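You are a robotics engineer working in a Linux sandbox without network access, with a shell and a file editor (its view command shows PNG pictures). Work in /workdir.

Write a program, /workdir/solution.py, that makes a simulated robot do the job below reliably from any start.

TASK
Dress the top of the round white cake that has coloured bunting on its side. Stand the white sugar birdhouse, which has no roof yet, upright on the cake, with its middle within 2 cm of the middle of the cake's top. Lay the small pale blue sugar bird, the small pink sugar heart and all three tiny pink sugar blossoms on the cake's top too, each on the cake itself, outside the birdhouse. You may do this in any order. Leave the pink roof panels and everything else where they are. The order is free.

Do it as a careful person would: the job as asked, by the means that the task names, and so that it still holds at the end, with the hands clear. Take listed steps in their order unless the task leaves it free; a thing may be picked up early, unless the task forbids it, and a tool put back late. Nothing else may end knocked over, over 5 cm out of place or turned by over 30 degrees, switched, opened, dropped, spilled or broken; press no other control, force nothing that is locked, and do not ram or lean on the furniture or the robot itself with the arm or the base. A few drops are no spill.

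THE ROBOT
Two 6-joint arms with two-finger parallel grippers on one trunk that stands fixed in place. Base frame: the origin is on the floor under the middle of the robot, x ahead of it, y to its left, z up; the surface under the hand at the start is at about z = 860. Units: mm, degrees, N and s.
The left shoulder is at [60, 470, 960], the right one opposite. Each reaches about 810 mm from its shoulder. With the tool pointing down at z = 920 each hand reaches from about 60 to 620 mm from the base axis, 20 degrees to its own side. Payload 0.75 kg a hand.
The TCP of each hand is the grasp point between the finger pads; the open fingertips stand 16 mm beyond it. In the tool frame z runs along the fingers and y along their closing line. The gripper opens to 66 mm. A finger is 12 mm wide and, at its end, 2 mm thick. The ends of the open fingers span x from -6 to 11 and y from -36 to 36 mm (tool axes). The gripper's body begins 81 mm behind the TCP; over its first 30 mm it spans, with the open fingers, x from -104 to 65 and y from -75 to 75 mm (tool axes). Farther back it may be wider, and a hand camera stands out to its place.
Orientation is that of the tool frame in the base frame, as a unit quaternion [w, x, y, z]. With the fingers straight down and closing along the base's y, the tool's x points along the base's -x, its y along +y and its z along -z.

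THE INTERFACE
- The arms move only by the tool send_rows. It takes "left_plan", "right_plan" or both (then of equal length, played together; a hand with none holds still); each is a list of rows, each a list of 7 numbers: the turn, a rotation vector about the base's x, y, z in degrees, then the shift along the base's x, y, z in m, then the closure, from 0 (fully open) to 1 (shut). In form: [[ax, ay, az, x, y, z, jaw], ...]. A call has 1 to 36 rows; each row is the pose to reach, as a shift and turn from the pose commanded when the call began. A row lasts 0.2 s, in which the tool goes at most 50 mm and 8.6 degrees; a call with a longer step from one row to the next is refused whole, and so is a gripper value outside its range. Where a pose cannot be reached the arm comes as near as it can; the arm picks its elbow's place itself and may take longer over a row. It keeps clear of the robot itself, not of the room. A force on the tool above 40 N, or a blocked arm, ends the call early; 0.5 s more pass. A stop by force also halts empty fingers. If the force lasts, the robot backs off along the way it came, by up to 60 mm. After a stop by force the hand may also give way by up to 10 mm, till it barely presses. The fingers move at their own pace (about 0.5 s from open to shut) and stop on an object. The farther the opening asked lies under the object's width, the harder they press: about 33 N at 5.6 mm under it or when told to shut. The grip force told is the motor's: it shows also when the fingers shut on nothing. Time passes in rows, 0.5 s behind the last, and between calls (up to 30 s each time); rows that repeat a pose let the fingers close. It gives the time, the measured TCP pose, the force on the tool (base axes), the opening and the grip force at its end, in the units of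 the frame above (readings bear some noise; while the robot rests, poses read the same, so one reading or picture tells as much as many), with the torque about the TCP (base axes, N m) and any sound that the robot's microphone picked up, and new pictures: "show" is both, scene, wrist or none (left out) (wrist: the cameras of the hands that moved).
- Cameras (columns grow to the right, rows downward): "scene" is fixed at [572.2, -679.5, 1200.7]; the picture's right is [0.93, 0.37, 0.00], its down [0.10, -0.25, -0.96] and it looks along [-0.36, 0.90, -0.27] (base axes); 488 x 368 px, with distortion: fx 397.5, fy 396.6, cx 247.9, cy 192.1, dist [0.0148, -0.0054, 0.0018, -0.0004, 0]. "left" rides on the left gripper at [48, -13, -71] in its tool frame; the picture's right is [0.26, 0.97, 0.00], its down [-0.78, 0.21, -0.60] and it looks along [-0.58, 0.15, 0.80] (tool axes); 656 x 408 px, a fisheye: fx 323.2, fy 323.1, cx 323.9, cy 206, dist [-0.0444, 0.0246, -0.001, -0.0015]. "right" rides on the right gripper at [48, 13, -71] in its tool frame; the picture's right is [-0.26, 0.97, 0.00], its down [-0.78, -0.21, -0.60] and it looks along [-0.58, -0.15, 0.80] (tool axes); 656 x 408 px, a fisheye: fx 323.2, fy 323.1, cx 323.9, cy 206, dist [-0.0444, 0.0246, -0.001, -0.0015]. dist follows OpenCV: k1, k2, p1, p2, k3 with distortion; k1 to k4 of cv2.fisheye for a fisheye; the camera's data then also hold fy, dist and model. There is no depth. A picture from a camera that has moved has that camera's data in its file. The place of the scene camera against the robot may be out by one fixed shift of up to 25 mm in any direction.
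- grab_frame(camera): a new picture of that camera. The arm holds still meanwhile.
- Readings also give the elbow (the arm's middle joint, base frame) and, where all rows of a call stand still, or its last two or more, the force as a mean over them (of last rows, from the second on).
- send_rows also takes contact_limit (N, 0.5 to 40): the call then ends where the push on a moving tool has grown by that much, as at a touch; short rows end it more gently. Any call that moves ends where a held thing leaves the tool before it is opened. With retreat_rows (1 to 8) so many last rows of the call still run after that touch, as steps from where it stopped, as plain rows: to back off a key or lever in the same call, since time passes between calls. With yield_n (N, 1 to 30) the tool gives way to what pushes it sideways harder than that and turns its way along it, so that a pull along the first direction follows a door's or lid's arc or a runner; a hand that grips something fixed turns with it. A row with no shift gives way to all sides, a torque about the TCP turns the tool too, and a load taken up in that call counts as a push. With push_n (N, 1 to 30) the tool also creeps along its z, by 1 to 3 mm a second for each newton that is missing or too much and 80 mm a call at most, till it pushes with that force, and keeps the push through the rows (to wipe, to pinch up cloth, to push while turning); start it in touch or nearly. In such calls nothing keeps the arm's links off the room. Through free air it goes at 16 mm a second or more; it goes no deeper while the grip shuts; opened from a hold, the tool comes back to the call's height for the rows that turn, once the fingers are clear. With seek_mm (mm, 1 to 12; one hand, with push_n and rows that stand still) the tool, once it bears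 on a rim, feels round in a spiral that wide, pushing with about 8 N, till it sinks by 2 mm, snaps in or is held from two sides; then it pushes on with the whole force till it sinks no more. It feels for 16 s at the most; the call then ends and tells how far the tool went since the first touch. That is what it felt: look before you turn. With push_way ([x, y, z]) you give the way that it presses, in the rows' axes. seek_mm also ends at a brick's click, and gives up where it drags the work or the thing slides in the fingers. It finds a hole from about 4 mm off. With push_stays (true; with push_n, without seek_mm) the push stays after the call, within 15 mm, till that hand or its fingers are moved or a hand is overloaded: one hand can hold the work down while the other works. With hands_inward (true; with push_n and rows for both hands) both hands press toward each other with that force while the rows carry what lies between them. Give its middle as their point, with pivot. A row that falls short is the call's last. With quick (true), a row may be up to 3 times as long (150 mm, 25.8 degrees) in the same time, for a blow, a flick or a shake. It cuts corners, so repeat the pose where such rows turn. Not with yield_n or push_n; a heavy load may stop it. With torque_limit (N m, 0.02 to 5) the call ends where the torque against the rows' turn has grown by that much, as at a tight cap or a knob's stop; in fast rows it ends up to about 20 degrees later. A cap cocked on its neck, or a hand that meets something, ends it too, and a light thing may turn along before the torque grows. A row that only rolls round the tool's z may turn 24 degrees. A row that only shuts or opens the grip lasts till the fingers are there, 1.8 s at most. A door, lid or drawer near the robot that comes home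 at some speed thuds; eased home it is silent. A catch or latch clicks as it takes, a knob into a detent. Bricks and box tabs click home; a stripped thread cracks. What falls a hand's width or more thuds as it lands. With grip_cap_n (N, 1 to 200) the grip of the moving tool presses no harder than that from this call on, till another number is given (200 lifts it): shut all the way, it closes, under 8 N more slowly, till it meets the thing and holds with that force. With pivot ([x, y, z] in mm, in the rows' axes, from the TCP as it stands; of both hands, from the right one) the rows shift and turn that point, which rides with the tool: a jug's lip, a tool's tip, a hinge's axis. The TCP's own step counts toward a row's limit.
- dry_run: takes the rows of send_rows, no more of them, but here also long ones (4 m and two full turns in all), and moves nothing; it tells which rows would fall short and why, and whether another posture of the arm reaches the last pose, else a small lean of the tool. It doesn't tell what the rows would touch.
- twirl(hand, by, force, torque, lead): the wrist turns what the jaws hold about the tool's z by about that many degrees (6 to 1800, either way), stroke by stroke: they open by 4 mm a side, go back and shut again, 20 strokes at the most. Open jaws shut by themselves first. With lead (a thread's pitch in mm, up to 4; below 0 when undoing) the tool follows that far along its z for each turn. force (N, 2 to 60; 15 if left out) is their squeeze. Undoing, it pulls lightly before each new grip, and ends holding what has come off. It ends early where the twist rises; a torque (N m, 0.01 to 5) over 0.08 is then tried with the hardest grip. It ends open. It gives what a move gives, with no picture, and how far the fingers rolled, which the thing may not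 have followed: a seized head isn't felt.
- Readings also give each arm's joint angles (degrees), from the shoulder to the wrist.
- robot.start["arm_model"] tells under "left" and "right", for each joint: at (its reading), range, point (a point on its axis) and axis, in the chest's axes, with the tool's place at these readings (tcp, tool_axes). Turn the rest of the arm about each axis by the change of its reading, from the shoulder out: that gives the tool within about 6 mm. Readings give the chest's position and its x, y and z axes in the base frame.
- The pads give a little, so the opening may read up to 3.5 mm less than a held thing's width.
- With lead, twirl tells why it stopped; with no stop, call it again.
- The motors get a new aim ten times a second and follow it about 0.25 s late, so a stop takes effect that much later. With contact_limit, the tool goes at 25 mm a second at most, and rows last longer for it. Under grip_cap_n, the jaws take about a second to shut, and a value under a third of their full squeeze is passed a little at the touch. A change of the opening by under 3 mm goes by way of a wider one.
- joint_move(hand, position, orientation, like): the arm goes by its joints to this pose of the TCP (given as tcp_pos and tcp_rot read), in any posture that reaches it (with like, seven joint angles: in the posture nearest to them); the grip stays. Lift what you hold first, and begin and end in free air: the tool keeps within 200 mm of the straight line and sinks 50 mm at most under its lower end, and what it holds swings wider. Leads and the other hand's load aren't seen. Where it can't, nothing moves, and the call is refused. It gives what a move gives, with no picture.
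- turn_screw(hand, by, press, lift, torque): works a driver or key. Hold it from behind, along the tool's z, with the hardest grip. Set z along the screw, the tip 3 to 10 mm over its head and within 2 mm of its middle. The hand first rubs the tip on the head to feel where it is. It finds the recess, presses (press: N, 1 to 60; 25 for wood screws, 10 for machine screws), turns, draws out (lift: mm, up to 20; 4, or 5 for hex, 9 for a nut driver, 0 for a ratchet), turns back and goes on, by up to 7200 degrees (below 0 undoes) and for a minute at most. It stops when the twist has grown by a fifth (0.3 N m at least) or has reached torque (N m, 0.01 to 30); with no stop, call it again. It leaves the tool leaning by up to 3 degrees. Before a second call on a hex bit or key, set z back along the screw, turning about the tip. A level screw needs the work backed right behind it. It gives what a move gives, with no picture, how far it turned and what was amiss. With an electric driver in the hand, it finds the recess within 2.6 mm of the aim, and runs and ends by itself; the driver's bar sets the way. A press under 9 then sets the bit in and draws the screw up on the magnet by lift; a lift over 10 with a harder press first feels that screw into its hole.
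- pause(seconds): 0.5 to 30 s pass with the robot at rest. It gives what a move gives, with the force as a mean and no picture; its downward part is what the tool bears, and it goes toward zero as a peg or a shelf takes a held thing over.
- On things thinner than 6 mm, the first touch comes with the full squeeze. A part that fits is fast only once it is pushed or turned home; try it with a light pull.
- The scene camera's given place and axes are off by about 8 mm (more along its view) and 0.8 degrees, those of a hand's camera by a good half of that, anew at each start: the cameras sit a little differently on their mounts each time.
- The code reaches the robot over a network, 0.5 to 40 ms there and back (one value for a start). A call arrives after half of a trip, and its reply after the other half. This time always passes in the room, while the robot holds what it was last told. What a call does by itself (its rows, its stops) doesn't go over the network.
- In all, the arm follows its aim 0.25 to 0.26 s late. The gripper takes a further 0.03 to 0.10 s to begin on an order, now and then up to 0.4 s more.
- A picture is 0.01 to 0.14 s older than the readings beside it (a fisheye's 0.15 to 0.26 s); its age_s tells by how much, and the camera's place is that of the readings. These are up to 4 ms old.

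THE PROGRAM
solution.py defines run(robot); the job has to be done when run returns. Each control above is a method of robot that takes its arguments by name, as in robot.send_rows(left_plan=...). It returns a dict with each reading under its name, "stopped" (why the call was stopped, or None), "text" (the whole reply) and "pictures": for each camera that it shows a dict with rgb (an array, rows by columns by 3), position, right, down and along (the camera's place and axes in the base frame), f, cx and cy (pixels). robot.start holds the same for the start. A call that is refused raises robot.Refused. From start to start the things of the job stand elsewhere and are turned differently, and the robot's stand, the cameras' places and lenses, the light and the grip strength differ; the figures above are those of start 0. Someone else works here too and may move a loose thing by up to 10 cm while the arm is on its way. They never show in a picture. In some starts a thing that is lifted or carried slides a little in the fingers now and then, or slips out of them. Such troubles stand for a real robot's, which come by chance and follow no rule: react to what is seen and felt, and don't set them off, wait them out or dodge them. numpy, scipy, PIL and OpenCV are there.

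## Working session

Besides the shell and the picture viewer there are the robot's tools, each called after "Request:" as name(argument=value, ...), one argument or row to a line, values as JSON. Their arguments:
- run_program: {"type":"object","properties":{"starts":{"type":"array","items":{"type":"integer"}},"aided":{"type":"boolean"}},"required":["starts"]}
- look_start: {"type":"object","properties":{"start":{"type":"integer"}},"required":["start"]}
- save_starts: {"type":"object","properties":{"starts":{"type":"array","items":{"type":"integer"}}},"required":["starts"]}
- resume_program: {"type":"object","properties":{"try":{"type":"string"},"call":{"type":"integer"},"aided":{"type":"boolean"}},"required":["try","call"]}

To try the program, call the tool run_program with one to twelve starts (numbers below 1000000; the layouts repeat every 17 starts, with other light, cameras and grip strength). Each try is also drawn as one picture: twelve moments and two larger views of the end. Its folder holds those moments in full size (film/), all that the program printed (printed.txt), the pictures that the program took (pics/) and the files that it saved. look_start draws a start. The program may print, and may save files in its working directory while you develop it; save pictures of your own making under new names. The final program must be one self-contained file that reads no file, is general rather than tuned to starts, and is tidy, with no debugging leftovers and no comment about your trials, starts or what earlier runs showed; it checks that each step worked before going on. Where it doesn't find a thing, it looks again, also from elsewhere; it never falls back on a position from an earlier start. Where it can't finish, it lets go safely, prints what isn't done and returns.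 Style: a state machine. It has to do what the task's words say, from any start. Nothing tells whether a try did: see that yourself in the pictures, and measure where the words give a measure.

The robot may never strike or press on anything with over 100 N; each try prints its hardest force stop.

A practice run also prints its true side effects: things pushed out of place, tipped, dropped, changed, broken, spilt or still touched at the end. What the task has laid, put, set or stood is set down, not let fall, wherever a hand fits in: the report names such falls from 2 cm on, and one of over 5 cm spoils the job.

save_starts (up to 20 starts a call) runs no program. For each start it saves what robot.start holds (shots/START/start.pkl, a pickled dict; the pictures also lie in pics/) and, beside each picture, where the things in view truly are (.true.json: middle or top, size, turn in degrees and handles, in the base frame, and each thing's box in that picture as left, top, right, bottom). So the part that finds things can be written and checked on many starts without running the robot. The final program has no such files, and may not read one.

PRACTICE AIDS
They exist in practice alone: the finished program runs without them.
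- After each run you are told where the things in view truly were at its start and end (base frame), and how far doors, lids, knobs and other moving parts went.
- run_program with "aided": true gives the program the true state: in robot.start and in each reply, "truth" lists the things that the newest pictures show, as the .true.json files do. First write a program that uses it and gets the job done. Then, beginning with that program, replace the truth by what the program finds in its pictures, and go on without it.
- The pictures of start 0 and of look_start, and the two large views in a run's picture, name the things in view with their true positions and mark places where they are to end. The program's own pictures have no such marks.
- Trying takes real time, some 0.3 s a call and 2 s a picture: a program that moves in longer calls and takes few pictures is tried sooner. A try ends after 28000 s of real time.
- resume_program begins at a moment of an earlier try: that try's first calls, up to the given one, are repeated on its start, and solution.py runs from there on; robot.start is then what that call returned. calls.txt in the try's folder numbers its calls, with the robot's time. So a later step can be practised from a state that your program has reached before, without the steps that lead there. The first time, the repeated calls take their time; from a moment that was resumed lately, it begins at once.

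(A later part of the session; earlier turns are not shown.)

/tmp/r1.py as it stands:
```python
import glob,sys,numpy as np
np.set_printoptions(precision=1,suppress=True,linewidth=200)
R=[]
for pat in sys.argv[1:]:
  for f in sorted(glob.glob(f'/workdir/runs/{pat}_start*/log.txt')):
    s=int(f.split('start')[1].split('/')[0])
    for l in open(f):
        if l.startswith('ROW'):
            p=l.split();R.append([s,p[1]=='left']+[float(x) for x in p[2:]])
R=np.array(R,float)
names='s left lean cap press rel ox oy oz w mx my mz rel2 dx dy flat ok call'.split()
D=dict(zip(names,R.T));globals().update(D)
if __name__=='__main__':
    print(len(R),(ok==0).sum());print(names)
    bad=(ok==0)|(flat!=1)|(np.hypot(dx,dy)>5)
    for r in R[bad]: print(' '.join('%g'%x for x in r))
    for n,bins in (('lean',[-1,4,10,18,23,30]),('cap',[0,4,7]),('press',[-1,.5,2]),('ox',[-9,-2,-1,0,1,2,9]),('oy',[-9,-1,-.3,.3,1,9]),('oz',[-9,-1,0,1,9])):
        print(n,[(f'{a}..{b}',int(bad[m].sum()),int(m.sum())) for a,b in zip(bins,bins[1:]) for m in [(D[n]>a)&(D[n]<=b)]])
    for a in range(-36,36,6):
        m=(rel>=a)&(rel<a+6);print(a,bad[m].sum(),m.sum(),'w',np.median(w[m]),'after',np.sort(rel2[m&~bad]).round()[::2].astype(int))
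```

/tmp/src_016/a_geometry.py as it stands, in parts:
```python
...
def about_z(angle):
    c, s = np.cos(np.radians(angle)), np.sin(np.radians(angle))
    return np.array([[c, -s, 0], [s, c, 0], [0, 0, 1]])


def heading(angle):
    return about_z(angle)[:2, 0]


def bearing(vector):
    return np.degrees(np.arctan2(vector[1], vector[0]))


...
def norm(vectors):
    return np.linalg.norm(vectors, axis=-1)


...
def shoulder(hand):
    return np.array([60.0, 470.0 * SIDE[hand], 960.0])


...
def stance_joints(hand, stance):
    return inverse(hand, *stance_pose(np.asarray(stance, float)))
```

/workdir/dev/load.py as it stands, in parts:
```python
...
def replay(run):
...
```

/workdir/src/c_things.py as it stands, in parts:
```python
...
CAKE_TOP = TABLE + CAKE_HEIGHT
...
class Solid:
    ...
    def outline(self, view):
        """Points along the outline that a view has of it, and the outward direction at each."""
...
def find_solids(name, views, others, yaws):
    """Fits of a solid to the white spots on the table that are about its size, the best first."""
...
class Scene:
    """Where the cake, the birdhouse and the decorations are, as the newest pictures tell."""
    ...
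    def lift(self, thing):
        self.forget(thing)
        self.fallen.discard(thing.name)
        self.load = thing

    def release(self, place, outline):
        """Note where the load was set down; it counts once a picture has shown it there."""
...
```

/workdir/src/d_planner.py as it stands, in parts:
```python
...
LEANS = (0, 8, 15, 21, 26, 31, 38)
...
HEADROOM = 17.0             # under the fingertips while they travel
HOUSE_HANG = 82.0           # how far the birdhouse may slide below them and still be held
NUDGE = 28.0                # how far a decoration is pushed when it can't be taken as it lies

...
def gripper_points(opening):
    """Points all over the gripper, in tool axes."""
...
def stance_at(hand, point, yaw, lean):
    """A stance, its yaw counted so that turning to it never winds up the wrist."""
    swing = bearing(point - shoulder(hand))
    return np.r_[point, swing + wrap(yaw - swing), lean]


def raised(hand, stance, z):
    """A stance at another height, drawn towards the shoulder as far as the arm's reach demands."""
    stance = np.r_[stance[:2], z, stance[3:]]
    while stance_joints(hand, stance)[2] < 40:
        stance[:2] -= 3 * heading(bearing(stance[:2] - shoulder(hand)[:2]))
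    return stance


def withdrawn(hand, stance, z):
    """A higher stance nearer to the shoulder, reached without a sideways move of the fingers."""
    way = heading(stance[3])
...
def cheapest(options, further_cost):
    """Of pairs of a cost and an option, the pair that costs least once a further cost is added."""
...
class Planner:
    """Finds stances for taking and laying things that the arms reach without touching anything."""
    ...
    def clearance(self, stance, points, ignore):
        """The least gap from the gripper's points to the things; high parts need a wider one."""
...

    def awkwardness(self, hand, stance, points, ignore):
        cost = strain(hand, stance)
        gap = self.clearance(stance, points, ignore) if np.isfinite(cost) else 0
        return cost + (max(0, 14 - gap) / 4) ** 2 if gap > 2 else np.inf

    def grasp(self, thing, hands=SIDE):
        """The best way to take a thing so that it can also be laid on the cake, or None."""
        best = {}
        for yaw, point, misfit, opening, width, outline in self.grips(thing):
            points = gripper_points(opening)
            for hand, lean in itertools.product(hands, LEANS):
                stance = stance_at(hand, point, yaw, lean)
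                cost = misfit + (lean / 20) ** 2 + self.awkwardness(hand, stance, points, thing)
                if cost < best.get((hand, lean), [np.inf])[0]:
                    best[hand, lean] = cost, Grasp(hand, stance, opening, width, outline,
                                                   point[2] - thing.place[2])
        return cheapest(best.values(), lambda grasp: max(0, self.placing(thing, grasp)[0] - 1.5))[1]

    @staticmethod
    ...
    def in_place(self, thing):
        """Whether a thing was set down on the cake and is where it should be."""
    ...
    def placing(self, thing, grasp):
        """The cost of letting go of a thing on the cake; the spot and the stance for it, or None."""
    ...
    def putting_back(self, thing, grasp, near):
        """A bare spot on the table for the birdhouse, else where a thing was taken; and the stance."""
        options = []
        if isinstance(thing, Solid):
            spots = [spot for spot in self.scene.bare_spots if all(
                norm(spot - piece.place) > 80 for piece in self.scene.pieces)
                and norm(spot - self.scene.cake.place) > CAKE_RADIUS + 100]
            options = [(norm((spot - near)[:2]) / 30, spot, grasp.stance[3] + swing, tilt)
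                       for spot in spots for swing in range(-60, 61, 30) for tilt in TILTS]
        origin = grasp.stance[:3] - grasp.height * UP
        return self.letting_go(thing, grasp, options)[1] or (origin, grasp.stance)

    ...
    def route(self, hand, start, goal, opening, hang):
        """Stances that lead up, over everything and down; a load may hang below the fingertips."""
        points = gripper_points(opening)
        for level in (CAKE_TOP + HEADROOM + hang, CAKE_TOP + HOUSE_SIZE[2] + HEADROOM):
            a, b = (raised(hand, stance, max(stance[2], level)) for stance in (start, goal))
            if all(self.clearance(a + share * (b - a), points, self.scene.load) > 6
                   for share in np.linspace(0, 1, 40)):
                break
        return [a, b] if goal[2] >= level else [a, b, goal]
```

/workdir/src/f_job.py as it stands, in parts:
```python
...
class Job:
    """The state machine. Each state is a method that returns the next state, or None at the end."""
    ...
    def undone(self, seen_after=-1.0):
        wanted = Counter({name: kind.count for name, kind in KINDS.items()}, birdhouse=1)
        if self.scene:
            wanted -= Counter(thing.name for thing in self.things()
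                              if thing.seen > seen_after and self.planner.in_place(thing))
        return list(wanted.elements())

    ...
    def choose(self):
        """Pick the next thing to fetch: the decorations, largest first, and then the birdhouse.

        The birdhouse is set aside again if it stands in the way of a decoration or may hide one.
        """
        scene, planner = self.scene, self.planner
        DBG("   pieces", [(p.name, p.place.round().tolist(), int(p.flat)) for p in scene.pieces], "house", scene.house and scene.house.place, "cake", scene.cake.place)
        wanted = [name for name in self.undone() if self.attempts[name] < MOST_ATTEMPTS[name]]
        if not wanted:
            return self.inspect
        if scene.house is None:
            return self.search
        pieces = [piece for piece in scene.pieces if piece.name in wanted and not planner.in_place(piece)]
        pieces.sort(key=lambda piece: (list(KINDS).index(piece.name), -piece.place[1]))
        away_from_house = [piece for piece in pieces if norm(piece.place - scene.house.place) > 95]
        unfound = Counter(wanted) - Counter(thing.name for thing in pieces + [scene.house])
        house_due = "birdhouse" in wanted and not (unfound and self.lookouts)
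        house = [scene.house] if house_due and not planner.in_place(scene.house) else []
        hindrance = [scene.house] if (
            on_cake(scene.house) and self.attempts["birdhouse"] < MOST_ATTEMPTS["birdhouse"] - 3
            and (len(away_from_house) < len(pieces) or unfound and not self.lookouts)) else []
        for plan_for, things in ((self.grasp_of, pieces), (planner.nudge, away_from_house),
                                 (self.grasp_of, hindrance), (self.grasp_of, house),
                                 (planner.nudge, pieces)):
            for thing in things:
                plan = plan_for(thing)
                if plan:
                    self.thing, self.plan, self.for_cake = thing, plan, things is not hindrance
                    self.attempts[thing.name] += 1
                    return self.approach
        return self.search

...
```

```bash
cd /workdir && for s in 5 14 9 13; do echo "== $s"; grep -n -E '^[a-z_]+: |^(nudge|give_up)|hard to|EXP|^take|   lay|^Not|^The' runs/020_start$s/log.txt | cut -c1-130 | tail -n +9; done; python - <<'E'
import pickle
L=pickle.load(open('/workdir/runs/020_start3/log.pkl','rb'))
for i,(n,k,o) in enumerate(L):
    if 'out of reach' in o.get('text',''): print(i,o['right_joint angles'],[l for l in o['text'].splitlines() if 'reach' in l])
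print([(j['range']) for j in L[0][2]['arm_model']['right']['joints']] if 'joints' in L[0][2]['arm_model']['right'] else L[0][2]['arm_model']['right'])
E
```

```text
== 5
152:   lay [313.74 -44.21 960.  ] [313.74 -44.21 960.    60.    21.  ] 9.3
170:take blossom [ 366. -266.  882.   60.    8.]
184:   lay [352.39 -48.13 960.  ] [352.39 -48.13 960.    40.     8.  ] 9.5
202:take birdhouse [ 396. -162.  973.   -0.    8.]
216:   lay [337.38  -0.07 960.  ] [337.35  -0.74 979.55  55.     7.59] 45.4
248:take blossom [312.  46. 982. -39.  21.]
258:EXP drop, inside: 1 [338.34   0.17]
259:carry: the blossom has left the fingers
422:take birdhouse [ 333.   -8. 1073.   57.   15.]
436:   lay [ 285. -180.  860.] [ 284.71 -180.53  880.45   56.75   14.43] 45.4
459:take blossom [338.   0. 982. -43.   8.]
471:   lay [313.32  42.85 960.  ] [313.32  42.85 960.   -60.     8.  ] 9.3
490:take birdhouse [ 286. -176.  973.   55.    8.]
504:   lay [338.33   0.67 960.  ] [338.19   0.27 981.59  55.     8.01] 45.4
527:The cake is dressed.
== 14
159:take blossom [ 464. -322.  882.   11.    0.]
172:   lay [317.76 -46.24 960.  ] [317.76 -46.24 960.    80.     0.  ] 9.5
190:take birdhouse [ 474. -199.  973.   -1.   15.]
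204:   lay [342.87  -4.25 960.  ] [342.56  -4.59 981.14  60.    14.66] 45.3
241:take blossom [ 369.   42.  982. -117.   26.]
251:EXP drop, inside: 1 [341.75   0.69]
252:carry: the blossom has left the fingers
415:take birdhouse [ 338.  -12. 1073.   61.   15.]
429:   lay [ 345. -180.  860.] [ 346.49 -181.12  883.24   60.97   14.7 ] 45.7
451:take blossom [338.   6. 982. -46.   8.]
464:   lay [367.8   38.57 960.  ] [367.8   38.57 960.   -80.     8.  ] 9.3
482:take birdhouse [ 347. -178.  973.   59.    8.]
496:   lay [343.4   -5.14 960.  ] [342.49  -5.53 981.88  60.     7.59] 45.6
524:The cake is dressed.
== 9
151:   lay [364.91 -44.21 960.  ] [364.91 -44.21 960.    60.     8.  ] 9.9
169:take birdhouse [ 535. -109.  973.   -2.   21.]
183:   lay [390.39  -1.18 960.  ] [390.24   0.44 987.49  50.    20.35] 45.6
206:take blossom [499. -46. 882.  99.  38.]
218:take: the fingers missed the blossom
231:take blossom [ 512.   72.  882. -106.   31.]
244:   lay [423.15  31.2  960.  ] [ 423.15   31.2   960.   -120.     31.  ] 9.8
291:take blossom [339.   2. 982.  -7.  31.]
301:EXP drop, inside: 1 [391.4    1.14]
302:carry: the blossom has left the fingers
465:take birdhouse [ 382.  -10. 1073.   53.   21.]
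479:   lay [ 375. -180.  860.] [ 375.13 -179.07  882.23   53.42   18.89] 45.7
501:take blossom [398.   8. 982.  69.  21.]
513:   lay [426.85 -26.19 960.  ] [426.85 -26.19 960.    60.    21.  ] 9.1
530:take birdhouse [ 376. -178.  973.   52.   15.]
544:   lay [388.22  -0.51 960.  ] [386.4   -2.91 980.73  55.    19.28] 45.4
568:The cake is dressed.
== 13
161:take birdhouse [ 481. -165.  973.   -0.   15.]
175:   lay [340.11  -2.81 960.  ] [339.67  -1.98 981.12  65.    13.95] 45.4
196:take blossom [ 418. -114.  882.  107.   21.]
209:   lay [365.58 -44.81 960.  ] [365.58 -44.81 960.   140.    21.  ] 9.5
236:take blossom [ 361.   42.  982. -126.   38.]
247:EXP drop, inside: 0 [305.72  10.15]
248:carry: the blossom has left the fingers
261:take birdhouse [ 339.  -12. 1073.   65.   15.]
275:   lay [ 315. -180.  860.] [ 315.18 -181.08  881.83   65.16   14.08] 45.6
306:align: the blossom isn't under the hand
319:take blossom [ 331.  -24.  982. -125.   21.]
332:   lay [369.53  38.25 960.  ] [ 369.53   38.25  960.   -120.     21.  ] 9.1
350:take birdhouse [ 317. -180.  973.   64.   15.]
364:   lay [344.54  -5.97 960.  ] [343.6   -5.79 980.15  60.    13.51] 45.5
392:The cake is dressed.
144 [42.3, 34.7, 0.0, 41.0, 20.7, 125.5, -132.0] ['right hand out of reach, approached as far as the arm can: row 13 (row 13: joint 5 at its end (1 is at the shoulder); short by 6.0 mm and 0.0 degrees)']
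145 [42.3, 33.3, 0.0, 41.1, 20.7, 125.6, -131.7] ['right hand out of reach, approached as far as the arm can: row 2 (row 2: joint 5 at its end (1 is at the shoulder); short by 8.0 mm and 0.0 degrees)']
146 [42.1, 31.1, 0.0, 42.2, 20.9, 125.5, -131.4] ['right hand out of reach, approached as far as the arm can: row 2 (row 2: joint 5 at its end (1 is at the shoulder); short by 7.0 mm and 0.0 degrees)']
{'at': [61.37, 31.78, 0.0, 29.2, 0.0, 119.84, 61.27], 'range': [[-175.0, 175.0], [-104.0, 70.0], [0.0, 0.0], [2.0, 178.0], [-175.0, 175.0], [-105.0, 126.0], [-175.0, 175.0]], 'point': [[60.0, -470.0, -48.1], [60.0, -470.0, 0.0], [60.0, -470.0, 0.0], [160.0, -286.9, 223.6], [243.8, -133.4, 320.6], [285.7, -56.6, 369.2], [284.9, -57.9, 264.4]], 'axis': [[0.0, 0.0, 1.0], [-0.8777, 0.4791, 0.0], [0.0, 0.0, 0.0], [-0.8777, 0.4791, 0.0], [0.419, 0.7676, 0.485], [-0.8778, 0.4791, 0.0], [-0.007, -0.0127, -0.9999]], 'slides': [False, False, False, False, False, False, False], 'tcp': [284.3, -59.1, 169.4], 'tool_axes': [[-1.0, -0.001, 0.0062], [-0.0011, 0.9999, -0.0127], [-0.0062, -0.0127, -0.9999]]}
```

```bash
cd /workdir && ls runs/020_start13 runs/020_start13/film | head -30; cat runs/020_start13/printed.txt | head; sed -n 246,262p runs/020_start13/log.txt | cut -c1-330; sed -n 290,320p runs/020_start13/log.txt | cut -c1-330 | grep -v 'house fit'; grep -A1 'left the fingers' runs/0{09,1[0-6]}_*/log.txt | grep recover | cut -c1-120
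```

```text
runs/020_start13:
calls.txt
film
film.png
log.pkl
log.txt
pics
printed.txt
solution.py

runs/020_start13/film:
00_0s.png
01_29s.png
02_57s.png
03_99s.png
04_130s.png
05_165s.png
06_221s.png
07_280s.png
08_348s.png
09_430s.png
10_536s.png
11_647s.png
The cake is dressed.
carry blossom [ 361.   43.  976. -124.   38.]
EXP drop, inside: 0 [305.72  10.15]
carry: the blossom has left the fingers
recover blossom [ 306.   10. 1068. -124.   38.]
   [pic 38 call 179 t 429.7]
   house fit [  1.71  -2.78 100.  ] 62 39 0.75
choose blossom [ 327.   43. 1128. -124.   38.]
   pieces [('bird', [305.0, 28.0, 960.0], 1), ('heart', [388.0, -10.0, 960.0], 0), ('blossom', [315.0, -45.0, 960.0], 1), ('blossom', [367.0, -44.0, 960.0], 1)] house [343.48  -3.63 960.  ] cake [341.77  -0.86 860.  ]
approach birdhouse [ 327.   43. 1128. -124.   38.]
   [pic 39 call 181 t 443.3]
   house fit [ -2.26   0.71 100.  ] 65 28 0.7
align birdhouse [ 326.  -37. 1111.   62.   15.]
   [pic 40 call 183 t 446.9]
   house fit [ -2.19   0.41 100.  ] 66 28 0.7
   moved [ 0.07 -0.3   0.  ] [343.61  -4.64 982.    65.16  15.  ] Grasp  gap 17.5
take birdhouse [ 339.  -12. 1073.   65.   15.]
   lower 79.0 [-0.78  0.62 -2.02] -12.7
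approach heart [ 294. -228. 1003.   65.    0.]
   [pic 44 call 205 t 493.1]
choose heart [ 402.  -34. 1020.   80.   15.]
   pieces [('bird', [311.0, 22.0, 960.0], 1), ('heart', [391.0, -19.0, 960.0], 1), ('blossom', [319.0, -49.0, 960.0], 1), ('blossom', [367.0, -49.0, 960.0], 1)] house [ 317.13 -179.67  860.  ] cake [345.71  -5.14 860.  ]
search heart [ 402.  -34. 1020.   80.   15.]
   [pic 45 call 206 t 497.2]
choose heart [ 300. -200. 1020.   90.    0.]
   pieces [('bird', [310.0, 21.0, 960.0], 1), ('heart', [390.0, -21.0, 960.0], 1), ('blossom', [318.0, -51.0, 960.0], 1), ('blossom', [367.0, -51.0, 960.0], 1), ('blossom', [281.0, -8.0, 960.0], 1)] house [ 317.63 -179.87  860.  ] cake [344.82  -6.46 860.  ]
approach blossom [ 300. -200. 1020.   90.    0.]
   [pic 46 call 208 t 512.4]
align blossom [ 285.   -2. 1020. -126.    8.]
   [pic 47 call 210 t 519.9]
align: the blossom isn't under the hand
recover blossom [ 281.   -2.  982. -127.    8.]
   [pic 48 call 213 t 524.1]
choose blossom [ 284.    6. 1042. -127.    8.]
   pieces [('bird', [310.0, 21.0, 960.0], 1), ('heart', [391.0, -17.0, 960.0], 1), ('blossom', [317.0, -46.0, 960.0], 1), ('blossom', [368.0, -47.0, 960.0], 1), ('blossom', [330.0, -23.0, 960.0], 1)] house [ 317.67 -179.43  860.  ] cake [345.06  -6.07 860.  ]
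approach blossom [ 284.    6. 1042. -127.    8.]
   [pic 49 call 214 t 530.8]
align blossom [ 339.    2. 1020. -126.   21.]
   [pic 50 call 216 t 538.3]
   moved [0.06 0.04 0.  ] [ 330.6   -23.83  960.   -126.28   21.  ] Grasp  gap 12.1
take blossom [ 331.  -24.  982. -125.   21.]
   lower 14 [-0.45 -0.6  -3.65] 7.3
runs/009_start12/log.txt-recover bird [ 301.   32.  977. -100.    0.]
runs/009_start15/log.txt-recover bird [301.  28. 977. -80.  21.]
runs/009_start15/log.txt-recover bird [389. -23. 977. -80.  31.]
runs/016_start9/log.txt-recover heart [369. 180. 874. -40.  26.]
```

```bash
cd /workdir && for f in runs/0{09,10,11,12,13,14,15,16}_*/log.txt; do grep -H -A1 -E '^[a-z_]+: .*(left the|slipped|lost|held thing)' $f | grep -E 'recover' | cut -c6-110; done
```

```text
009_start10/log.txt-recover bird [326.  57. 972. -81.   0.]
009_start10/log.txt-recover bird [315.  92. 868. -70.  21.]
009_start10/log.txt-recover heart [331.  24. 975. -81.  21.]
009_start10/log.txt-recover blossom [ 411. -260.  978.  104.   15.]
009_start12/log.txt-recover bird [ 301.   32.  977. -100.    0.]
009_start15/log.txt-recover bird [301.  28. 977. -80.  21.]
009_start15/log.txt-recover bird [389. -23. 977. -80.  31.]
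009_start7/log.txt-recover bird [418. 127. 872. -70.  15.]
009_start7/log.txt-recover blossom [ 430. -109. 1067.   92.   15.]
010_start10/log.txt-recover birdhouse [ 356. -236. 1053.    0.   15.]
010_start24/log.txt-recover birdhouse [ 458. -154. 1028.   -3.   15.]
010_start27/log.txt-recover birdhouse [ 354. -211. 1057.    3.   15.]
010_start7/log.txt-recover birdhouse [ 402. -165. 1041.   -9.   15.]
012_start7/log.txt-recover blossom [ 325.   45.  967. -140.    0.]
015_start14/log.txt-recover heart [520. 200. 872. -50.  21.]
016_start13/log.txt-recover blossom [ 307.  -33. 1055.   -5.   21.]
016_start2/log.txt-recover heart [355.  43. 964. -60.  21.]
016_start27/log.txt-recover heart [461.  83. 964. -90.  21.]
016_start27/log.txt-recover blossom [386. -12. 961.  58.  15.]
016_start9/log.txt-recover heart [369. 180. 874. -40.  26.]grep: runs/014_*/log.txt: No such file or directory
```

```bash
cd /workdir && grep -n -E '^[a-z_]+: |^(take|recover)|   lay|^choose' runs/009_start7/log.txt | tail -14 | cut -c1-150; grep -n -E '   pieces' runs/009_start7/log.txt | tail -4 | cut -c1-330; for r in 009_start10 009_start12 009_start15; do grep -n -E '^[a-z_]+: |^(take|recover)|   lay' runs/$r/log.txt | head -12 | cut -c1-110; echo; done
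```

```text
180:take blossom [ 437. -110.  882.   90.   15.]
189:carry: stopped in row 17 (right hand): the held thing left the tool; the commanded pose is now the measured one
190:recover blossom [ 430. -109. 1067.   92.   15.]
192:choose blossom [ 404. -147. 1132.   92.   15.]
199:take blossom [ 440. -103.  882.  100.   15.]
212:   lay [345.32 -53.8  960.   120.    15.  ] 9.7
219:choose blossom [ 351.  -63. 1068.  120.   15.]
223:choose blossom [ 316.  -46. 1075.   59.   15.]
230:take heart [ 368.   46.  982. -120.   21.]
243:   lay [ 363.95   42.59  960.   -120.     21.  ] 15.1
253:choose heart [ 372.   56. 1068. -120.   21.]
257:choose heart [ 314.   42. 1075.  -59.   15.]
261:choose heart [ 313.  -44. 1075.   59.   15.]
265:choose heart [ 352.   48. 1075. -110.   15.]
254:   pieces [('blossom', [345.0, -56.0, 960.0]), ('blossom', [364.0, -48.0, 960.0]), ('bird', [299.0, 24.0, 960.0]), ('blossom', [328.0, 50.0, 960.0]), ('heart', [364.0, 43.0, 960.0])] house [335.53  -3.87 960.  ] cake [339.8   -0.87 860.  ]
258:   pieces [('blossom', [345.0, -56.0, 960.0]), ('blossom', [364.0, -48.0, 960.0]), ('bird', [297.0, 23.0, 960.0]), ('blossom', [326.0, 49.0, 960.0]), ('heart', [363.0, 42.0, 960.0])] house [335.53  -3.87 960.  ] cake [338.3   -0.83 860.  ]
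262:   pieces [('blossom', [326.0, 49.0, 960.0]), ('heart', [363.0, 42.0, 960.0]), ('bird', [297.0, 21.0, 960.0]), ('blossom', [346.0, -55.0, 960.0]), ('blossom', [365.0, -47.0, 960.0])] house [335.53  -3.87 960.  ] cake [338.73  -3.61 860.  ]
266:   pieces [('blossom', [346.0, -55.0, 960.0]), ('blossom', [365.0, -47.0, 960.0]), ('bird', [298.0, 23.0, 960.0]), ('blossom', [327.0, 49.0, 960.0]), ('heart', [363.0, 42.0, 960.0])] house [335.53  -3.87 960.  ] cake [339.58  -0.72 860.  ]
20:take bird [458. 278. 882.  40.   0.]
30:carry: stopped in row 36 (left hand): the held thing left the tool; the commanded pose is now the measured 
31:recover bird [326.  57. 972. -81.   0.]
40:take bird [312.  93. 882. -70.  21.]
52:take: stopped in row 4 (left hand): the held thing left the tool; the commanded pose is now the measured on
53:recover bird [315.  92. 868. -70.  21.]
62:take heart [462.  84. 882. -90.  21.]
74:carry: stopped in row 21 (left hand): the held thing left the tool; the commanded pose is now the measured 
75:recover heart [331.  24. 975. -81.  21.]
81:approach: the heart can't be taken where it was
82:recover heart [ 337.   37. 1035.  -60.    8.]
91:take heart [342.  28. 982. -60.   8.]

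20:take bird [ 507.  173.  882. -100.    0.]
33:carry: the bird has left the fingers
34:recover bird [ 301.   32.  977. -100.    0.]
43:take heart [476. 235. 882. -30.   0.]
56:   lay [314.55  46.22 960.   -40.     0.  ] 13.5
72:take bird [ 505.  175.  882. -100.    0.]
86:   lay [ 290.46   13.43  960.   -120.      0.  ] 17.4
100:approach: the blossom can't be taken where it was
101:recover blossom [461. 133. 977. -40.   0.]
110:take blossom [493.  94. 882. -40.   8.]
122:   lay [365.85  47.   960.   -40.     8.  ] 9.5
136:take blossom [ 342. -125.  882.   50.   21.]

20:take bird [ 374.  111.  882. -140.   21.]
31:carry: the bird has left the fingers
32:recover bird [301.  28. 977. -80.  21.]
41:take heart [405. 149. 882. -80.   8.]
53:   lay [293.2   11.67 960.   -80.     8.  ] 12.6
70:take blossom [479. 128. 882. -40.   0.]
83:   lay [316.51  44.5  960.   -40.     0.  ] 9.7
98:take bird [ 367.  111.  882. -150.   31.]
111:carry: the bird has left the fingers
112:recover bird [389. -23. 977. -80.  31.]
121:take blossom [ 402. -252.  882.  -30.   15.]
134:   lay [384.62 -31.47 960.    40.    15.  ] 9.4
```

```bash
cd /workdir && cat > /tmp/k1.py <<'E'
exec(open('/workdir/dev/load.py').read())
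for z in (897,950,1000,1059,1100):
    st=np.array([382,-82,z,181,26.])
    print(z,[ (d,stance_joints('right',st-np.r_[d*heading(bearing(st[:2]-shoulder('right')[:2])),0,0,0])[[2,4]].round().tolist()) for d in (0,30,60,90,120,150)])
E
python /tmp/k1.py; python - <<'E'
import pickle,glob,numpy as np
m=[]
for f in sorted(glob.glob('/workdir/runs/016_*/log.pkl')):
    L=pickle.load(open(f,'rb'))
    q=np.array([o[h+'_joint angles'] for n,k,o in L[1:] for h in ('left','right')])
    print(f.split('/')[3],q[:,5].max(),q[:,3].min(),abs(q[:,6]).max(),end=' | ')
E
```

```text
897 [(0, [45.0, 106.0]), (30, [60.0, 99.0]), (60, [72.0, 94.0]), (90, [82.0, 90.0]), (120, [91.0, 87.0]), (150, [99.0, 84.0])]
950 [(0, [33.0, 116.0]), (30, [53.0, 108.0]), (60, [66.0, 102.0]), (90, [76.0, 99.0]), (120, [85.0, 96.0]), (150, [93.0, 93.0])]
1000 [(0, [11.0, 130.0]), (30, [41.0, 117.0]), (60, [57.0, 111.0]), (90, [69.0, 107.0]), (120, [78.0, 104.0]), (150, [87.0, 102.0])]
1059 [(0, [11.0, 135.0]), (30, [11.0, 136.0]), (60, [41.0, 124.0]), (90, [56.0, 118.0]), (120, [67.0, 115.0]), (150, [76.0, 112.0])]
1100 [(0, [11.0, 138.0]), (30, [11.0, 139.0]), (60, [11.0, 141.0]), (90, [43.0, 128.0]), (120, [56.0, 123.0]), (150, [67.0, 120.0])]
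016_start13 110.8 39.3 97.8 | 016_start15 119.1 40.0 129.6 | 016_start18 116.5 36.9 94.2 | 016_start2 112.5 39.3 99.2 | 016_start24 114.5 39.7 93.9 | 016_start25 107.5 39.4 94.2 | 016_start27 110.1 40.1 99.3 | 016_start3 125.6 29.6 137.9 | 016_start35 116.6 36.6 93.9 | 016_start5 111.6 40.5 93.8 | 016_start7 109.5 39.8 94.1 | 016_start9 107.4 39.9 94.0 | 
```

```bash
cd /workdir && sed -n 200,222p runs/020_start9/log.txt | grep -v 'house fit' | cut -c1-200; python - <<'E'
import sys;sys.argv=['','018']
__name__='x';exec(open('/tmp/r1.py').read())
for l in (0,8,15,21,26,31,38):
    m=(lean==l)&(w<12);print(l,m.sum(),'ox mean',ox[m].mean().round(1),ox[m].std().round(1),'mx',mx[m].mean().round(1),'dx vs ox',np.polyfit(ox[m&(ok>0)&np.isfinite(dx)],dx[m&(ok>0)&np.isfinite(dx)],1),'w',np.percentile(w[m],[10,50,90]))
E
```

```text
   [pic 35 call 140 t 356.9]
align blossom [ 524. -207. 1068.   99.   38.]
   [pic 36 call 143 t 368.8]
   moved [-0.07  0.24  0.  ] [498.98 -45.82 860.    98.54  38.  ] Grasp  gap 8.2
take blossom [499. -46. 882.  99.  38.]
   lower 14 [-1.9   0.45 -3.63] 5.7
   lower 9 [-1.91  0.67 -0.23] 4.3
   lower 5 [-0.19  0.66 -0.46] 4.5
   touch 3 -0.9 [ 0.26  0.48 -0.46] 7.5 373.0
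   touch 2 -1.1 [ 0.24  0.44 -0.46] 8.2 373.9
   close 20.8 2.7 [-0.02  0.37 -0.47] 5.4 380.4
   close 17.5 3.1 [ 0.01  0.22 -0.46] 5.3 381.9
   close 10.6 2.3 [ 0.1  -0.02 -0.56] 6.7 383.3
   close 0.1 2.7 [ 0.34 -0.34 -0.54] 5.8 384.4
   close 0.1 2.8 [ 0.34 -0.34 -0.54] 7.5 385.6
   width 0.1 10.8 [ 0.34 -0.34 -1.17]
take: the fingers missed the blossom
recover blossom [499. -46. 859.  99.  38.]
   [pic 37 call 157 t 394.9]
choose blossom [ 465. -121. 1118.   99.   38.]
0 31 ox mean 1.7 1.2 mx -0.3 dx vs ox [ 0.3 -0.5] w [9.2 9.5 9.9]
8 39 ox mean 2.3 1.3 mx -0.3 dx vs ox [-0.3  0.8] w [9.2 9.6 9.9]
15 35 ox mean 2.4 1.3 mx -0.2 dx vs ox [-0.2  1. ] w [9.2 9.5 9.8]
21 71 ox mean 2.1 1.3 mx -0.0 dx vs ox [-0.3  1.3] w [9.2 9.5 9.9]
26 77 ox mean 2.4 1.4 mx 0.0 dx vs ox [-0.2  1. ] w [9.2 9.5 9.9]
31 35 ox mean 2.4 1.5 mx 0.1 dx vs ox [-0.1  0.7] w [9.  9.4 9.9]
38 10 ox mean 1.4 1.5 mx 0.2 dx vs ox [-0.3  1.4] w [9.1 9.4 9.8]
```

```bash
cd /workdir && python - <<'E'
def sub(p,a,b):
    s=open(p).read();assert s.count(a)==1,(p,a,s.count(a));open(p,'w').write(s.replace(a,b))
p='src/d_planner.py'
sub(p,'''    stance = np.r_[stance[:2], z, stance[3:]]
    while stance_joints(hand, stance)[2] < 40:
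        stance[:2] -= 3 * heading(bearing(stance[:2] - shoulder(hand)[:2]))
    return stance
''','''    stance = np.r_[stance[:2], z, stance[3:]]
    for _ in range(70):
        q = stance_joints(hand, stance)
        if q[2] > 40 and q[4] < 118:
            break
        stance[:2] -= 3 * heading(bearing(stance[:2] - shoulder(hand)[:2]))
    return stance
''')
sub(p,'''            for hand, lean in itertools.product(hands, LEANS):
                stance = stance_at(hand, point, yaw, lean)
''','''            for hand, lean in itertools.product(hands, LEANS[:-1] if thing.name == "blossom" else LEANS):
                stance = stance_at(hand, point, yaw, lean)
''')
sub(p,'''        return cheapest(best.values(), lambda grasp: max(0, self.placing(thing, grasp)[0] - 1.5))[1]
''','''
        def onward(grasp):
            top = raised(grasp.hand, grasp.stance, CAKE_TOP + HEADROOM + grasp.hang)
            if not self.is_clear(grasp.stance, top, gripper_points(grasp.opening), thing, 2):
                return np.inf
            return max(0, self.placing(thing, grasp)[0] - 1.5)

        return cheapest(best.values(), onward)[1]
''')
sub(p,'''    def awkwardness(self''','''    def is_clear(self, start, end, points, ignore, gap):
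        return all(self.clearance(start + share * (end - start), points, ignore) > gap
                   for share in np.linspace(0, 1, int(norm(end - start) / 10) + 2))

    def awkwardness(self''')
sub(p,'''            if all(self.clearance(a + share * (b - a), points, self.scene.load) > 6
                   for share in np.linspace(0, 1, 40)):
''','''            if self.is_clear(a, b, points, self.scene.load, 6):
''')
sub(p,"norm(spot - piece.place) > 80 for piece","norm(spot - piece.place) > HOUSE_NEAR + 15 for piece")
sub(p,'''NUDGE = 28.0 ''','''HOUSE_NEAR = 110.0          # within this distance it may keep the hand from a decoration
NUDGE = 28.0 ''')
p='src/f_job.py'
s=open(p).read()
a=s.index('        away_from_house = ');b=s.index('            for thing in things:\n                plan = plan_for(thing)')
s=s[:a]+'''        unfound = Counter(wanted) - Counter(thing.name for thing in pieces + [scene.house])
        hemmed = [piece for piece in pieces
                  if piece.flat and norm(piece.place - scene.house.place) < HOUSE_NEAR]
        tries = self.attempts["birdhouse"]
        in_the_way = hemmed and tries < 4 or unfound and not self.lookouts and tries < 2
        due = "birdhouse" in wanted and not (unfound and self.lookouts or planner.in_place(scene.house))
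        hindrance = [scene.house] if in_the_way else []
        for plan_for, things in ((self.grasp_of, pieces),
                                 (planner.nudge, [piece for piece in pieces if piece not in hemmed]),
                                 (self.grasp_of, hindrance), (planner.nudge, hemmed),
                                 (self.grasp_of, [scene.house] if due else [])):
'''+s[b:]
s=s.replace("The birdhouse is set aside again if it stands in the way of a decoration or may hide one.","Until then it is set aside if it stands in the way of a decoration, or may hide one.")
open(p,'w').write(s)
E
cat > /tmp/t9.py <<'E'
exec(open('/workdir/dev/load.py').read())
exec(open('/workdir/src/f_job.py').read())
class Fake: start=None
for run in sys.argv[1:]:
    L,V,C=replay(run);V=V[:10]
    J=Job(Fake);J.scene=S=Scene(find_solids('cake',V,[],(0,))[0],V);J.planner=P=Planner(S)
    out=[]
    for step in range(16):
        t=time.time();st=J.choose();t=time.time()-t
        if st!=J.approach: break
        th,g=J.thing,J.plan
        if isinstance(g,Nudge):
            out.append(f'NUDGE {th.name} {th.place[:2].round()}');th.place=th.place+np.r_[g.stroke[:2]*0.8,0];continue
        awk=P.awkwardness(g.hand,g.stance,gripper_points(g.opening),th)
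        S.lift(th)
        if J.for_cake: c,(sp,pl)=P.placing(th,g)
        else: sp,pl=P.putting_back(th,g,g.stance[:3]);c=0
        out.append(f"{'' if J.for_cake else 'ASIDE%s '%sp[:2]}{th.name[:2] if th is not S.house else 'house%d'%g.height}:{g.hand[0]}{g.stance[4]:.0f}"+(f' awk{awk:.0f}' if awk>3 else '')+(f' c{c:.0f}' if c>3 else '')+(f' t{t:.0f}' if t>8 else ''))
        S.release(sp,g.outline@about_z(pl[3])[:2,:2].T)
        if th is S.house: th.yaw=pl[3]
        for p in S.pieces+[S.house]: p.seen=0
    print(run[4:],', '.join(out),'UNDONE %s'%J.undone() if J.undone() else '',flush=True)
E
./build.sh dev; (python /tmp/t9.py 012_start{2,3,5,14,15,13,7,10} 020_start9 > /tmp/o1.txt 2>&1 & python /tmp/t9.py 012_start{17,23} 009_start{1,4,8,9,11,12,16} > /tmp/o2.txt 2>&1; wait); cat /tmp/o1.txt /tmp/o2.txt | cut -c1-220
```

```text
1746 lines
start2 bi:l0, he:l21, bl:l8, bl:r0, bl:r8, house56:r15 
start3 bi:l0, he:l8, bl:l0, bl:r8, bl:r15, house22:r31 awk8 
start5 bi:l0, he:l15, bl:l8, bl:r21, bl:r0, house22:r8 
start14 bi:l21, he:l21, bl:l8, bl:r8 awk7, bl:r0, house22:r8 
start15 he:l0, bl:l8, bl:r15, bl:r0, NUDGE bird [373. 108.], bi:l31 awk7 c5, house22:r15 
start13 bi:l0, he:l21, bl:l8, bl:r0, ASIDE[ 435. -240.] house22:r8, bl:r8, house22:r8 
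start7 bi:l15, he:l8, bl:l15, bl:r15, ASIDE[ 465. -240.] house22:r8, bl:r8, house22:r8 
start10 bi:l0, he:l21, bl:l8, bl:r8, bl:r15, house22:r8 
start9 bi:l8, he:l15, bl:l26, bl:r15, bl:r8, house22:r26 
start17 bi:l0, he:l8, bl:l15, bl:r0, bl:r8, house22:r15 
start23 bi:l15, he:l8, bl:l15, bl:r21, bl:r0, house22:r15 
start1 bi:l0, he:l15, bl:l8, bl:r8, bl:r15 c6, house22:r21 
start4 bi:l21, he:l8, bl:l8, bl:r0, bl:r8, house22:r15 
start8 bi:l0, he:l21, bl:l8, bl:r0, bl:r0, house22:r8 
start9 bi:l8, he:l15, bl:l26, bl:r21, bl:r8, house22:r26 
start11 bi:l0, he:l8, bl:l21, bl:r8, bl:r8, house22:r8 
start12 bi:l0, he:l21, bl:l8, bl:r26, bl:r0, house22:r8 
start16 bi:l0, he:l21, bl:l8, bl:r0, bl:r21, house22:r15 
```

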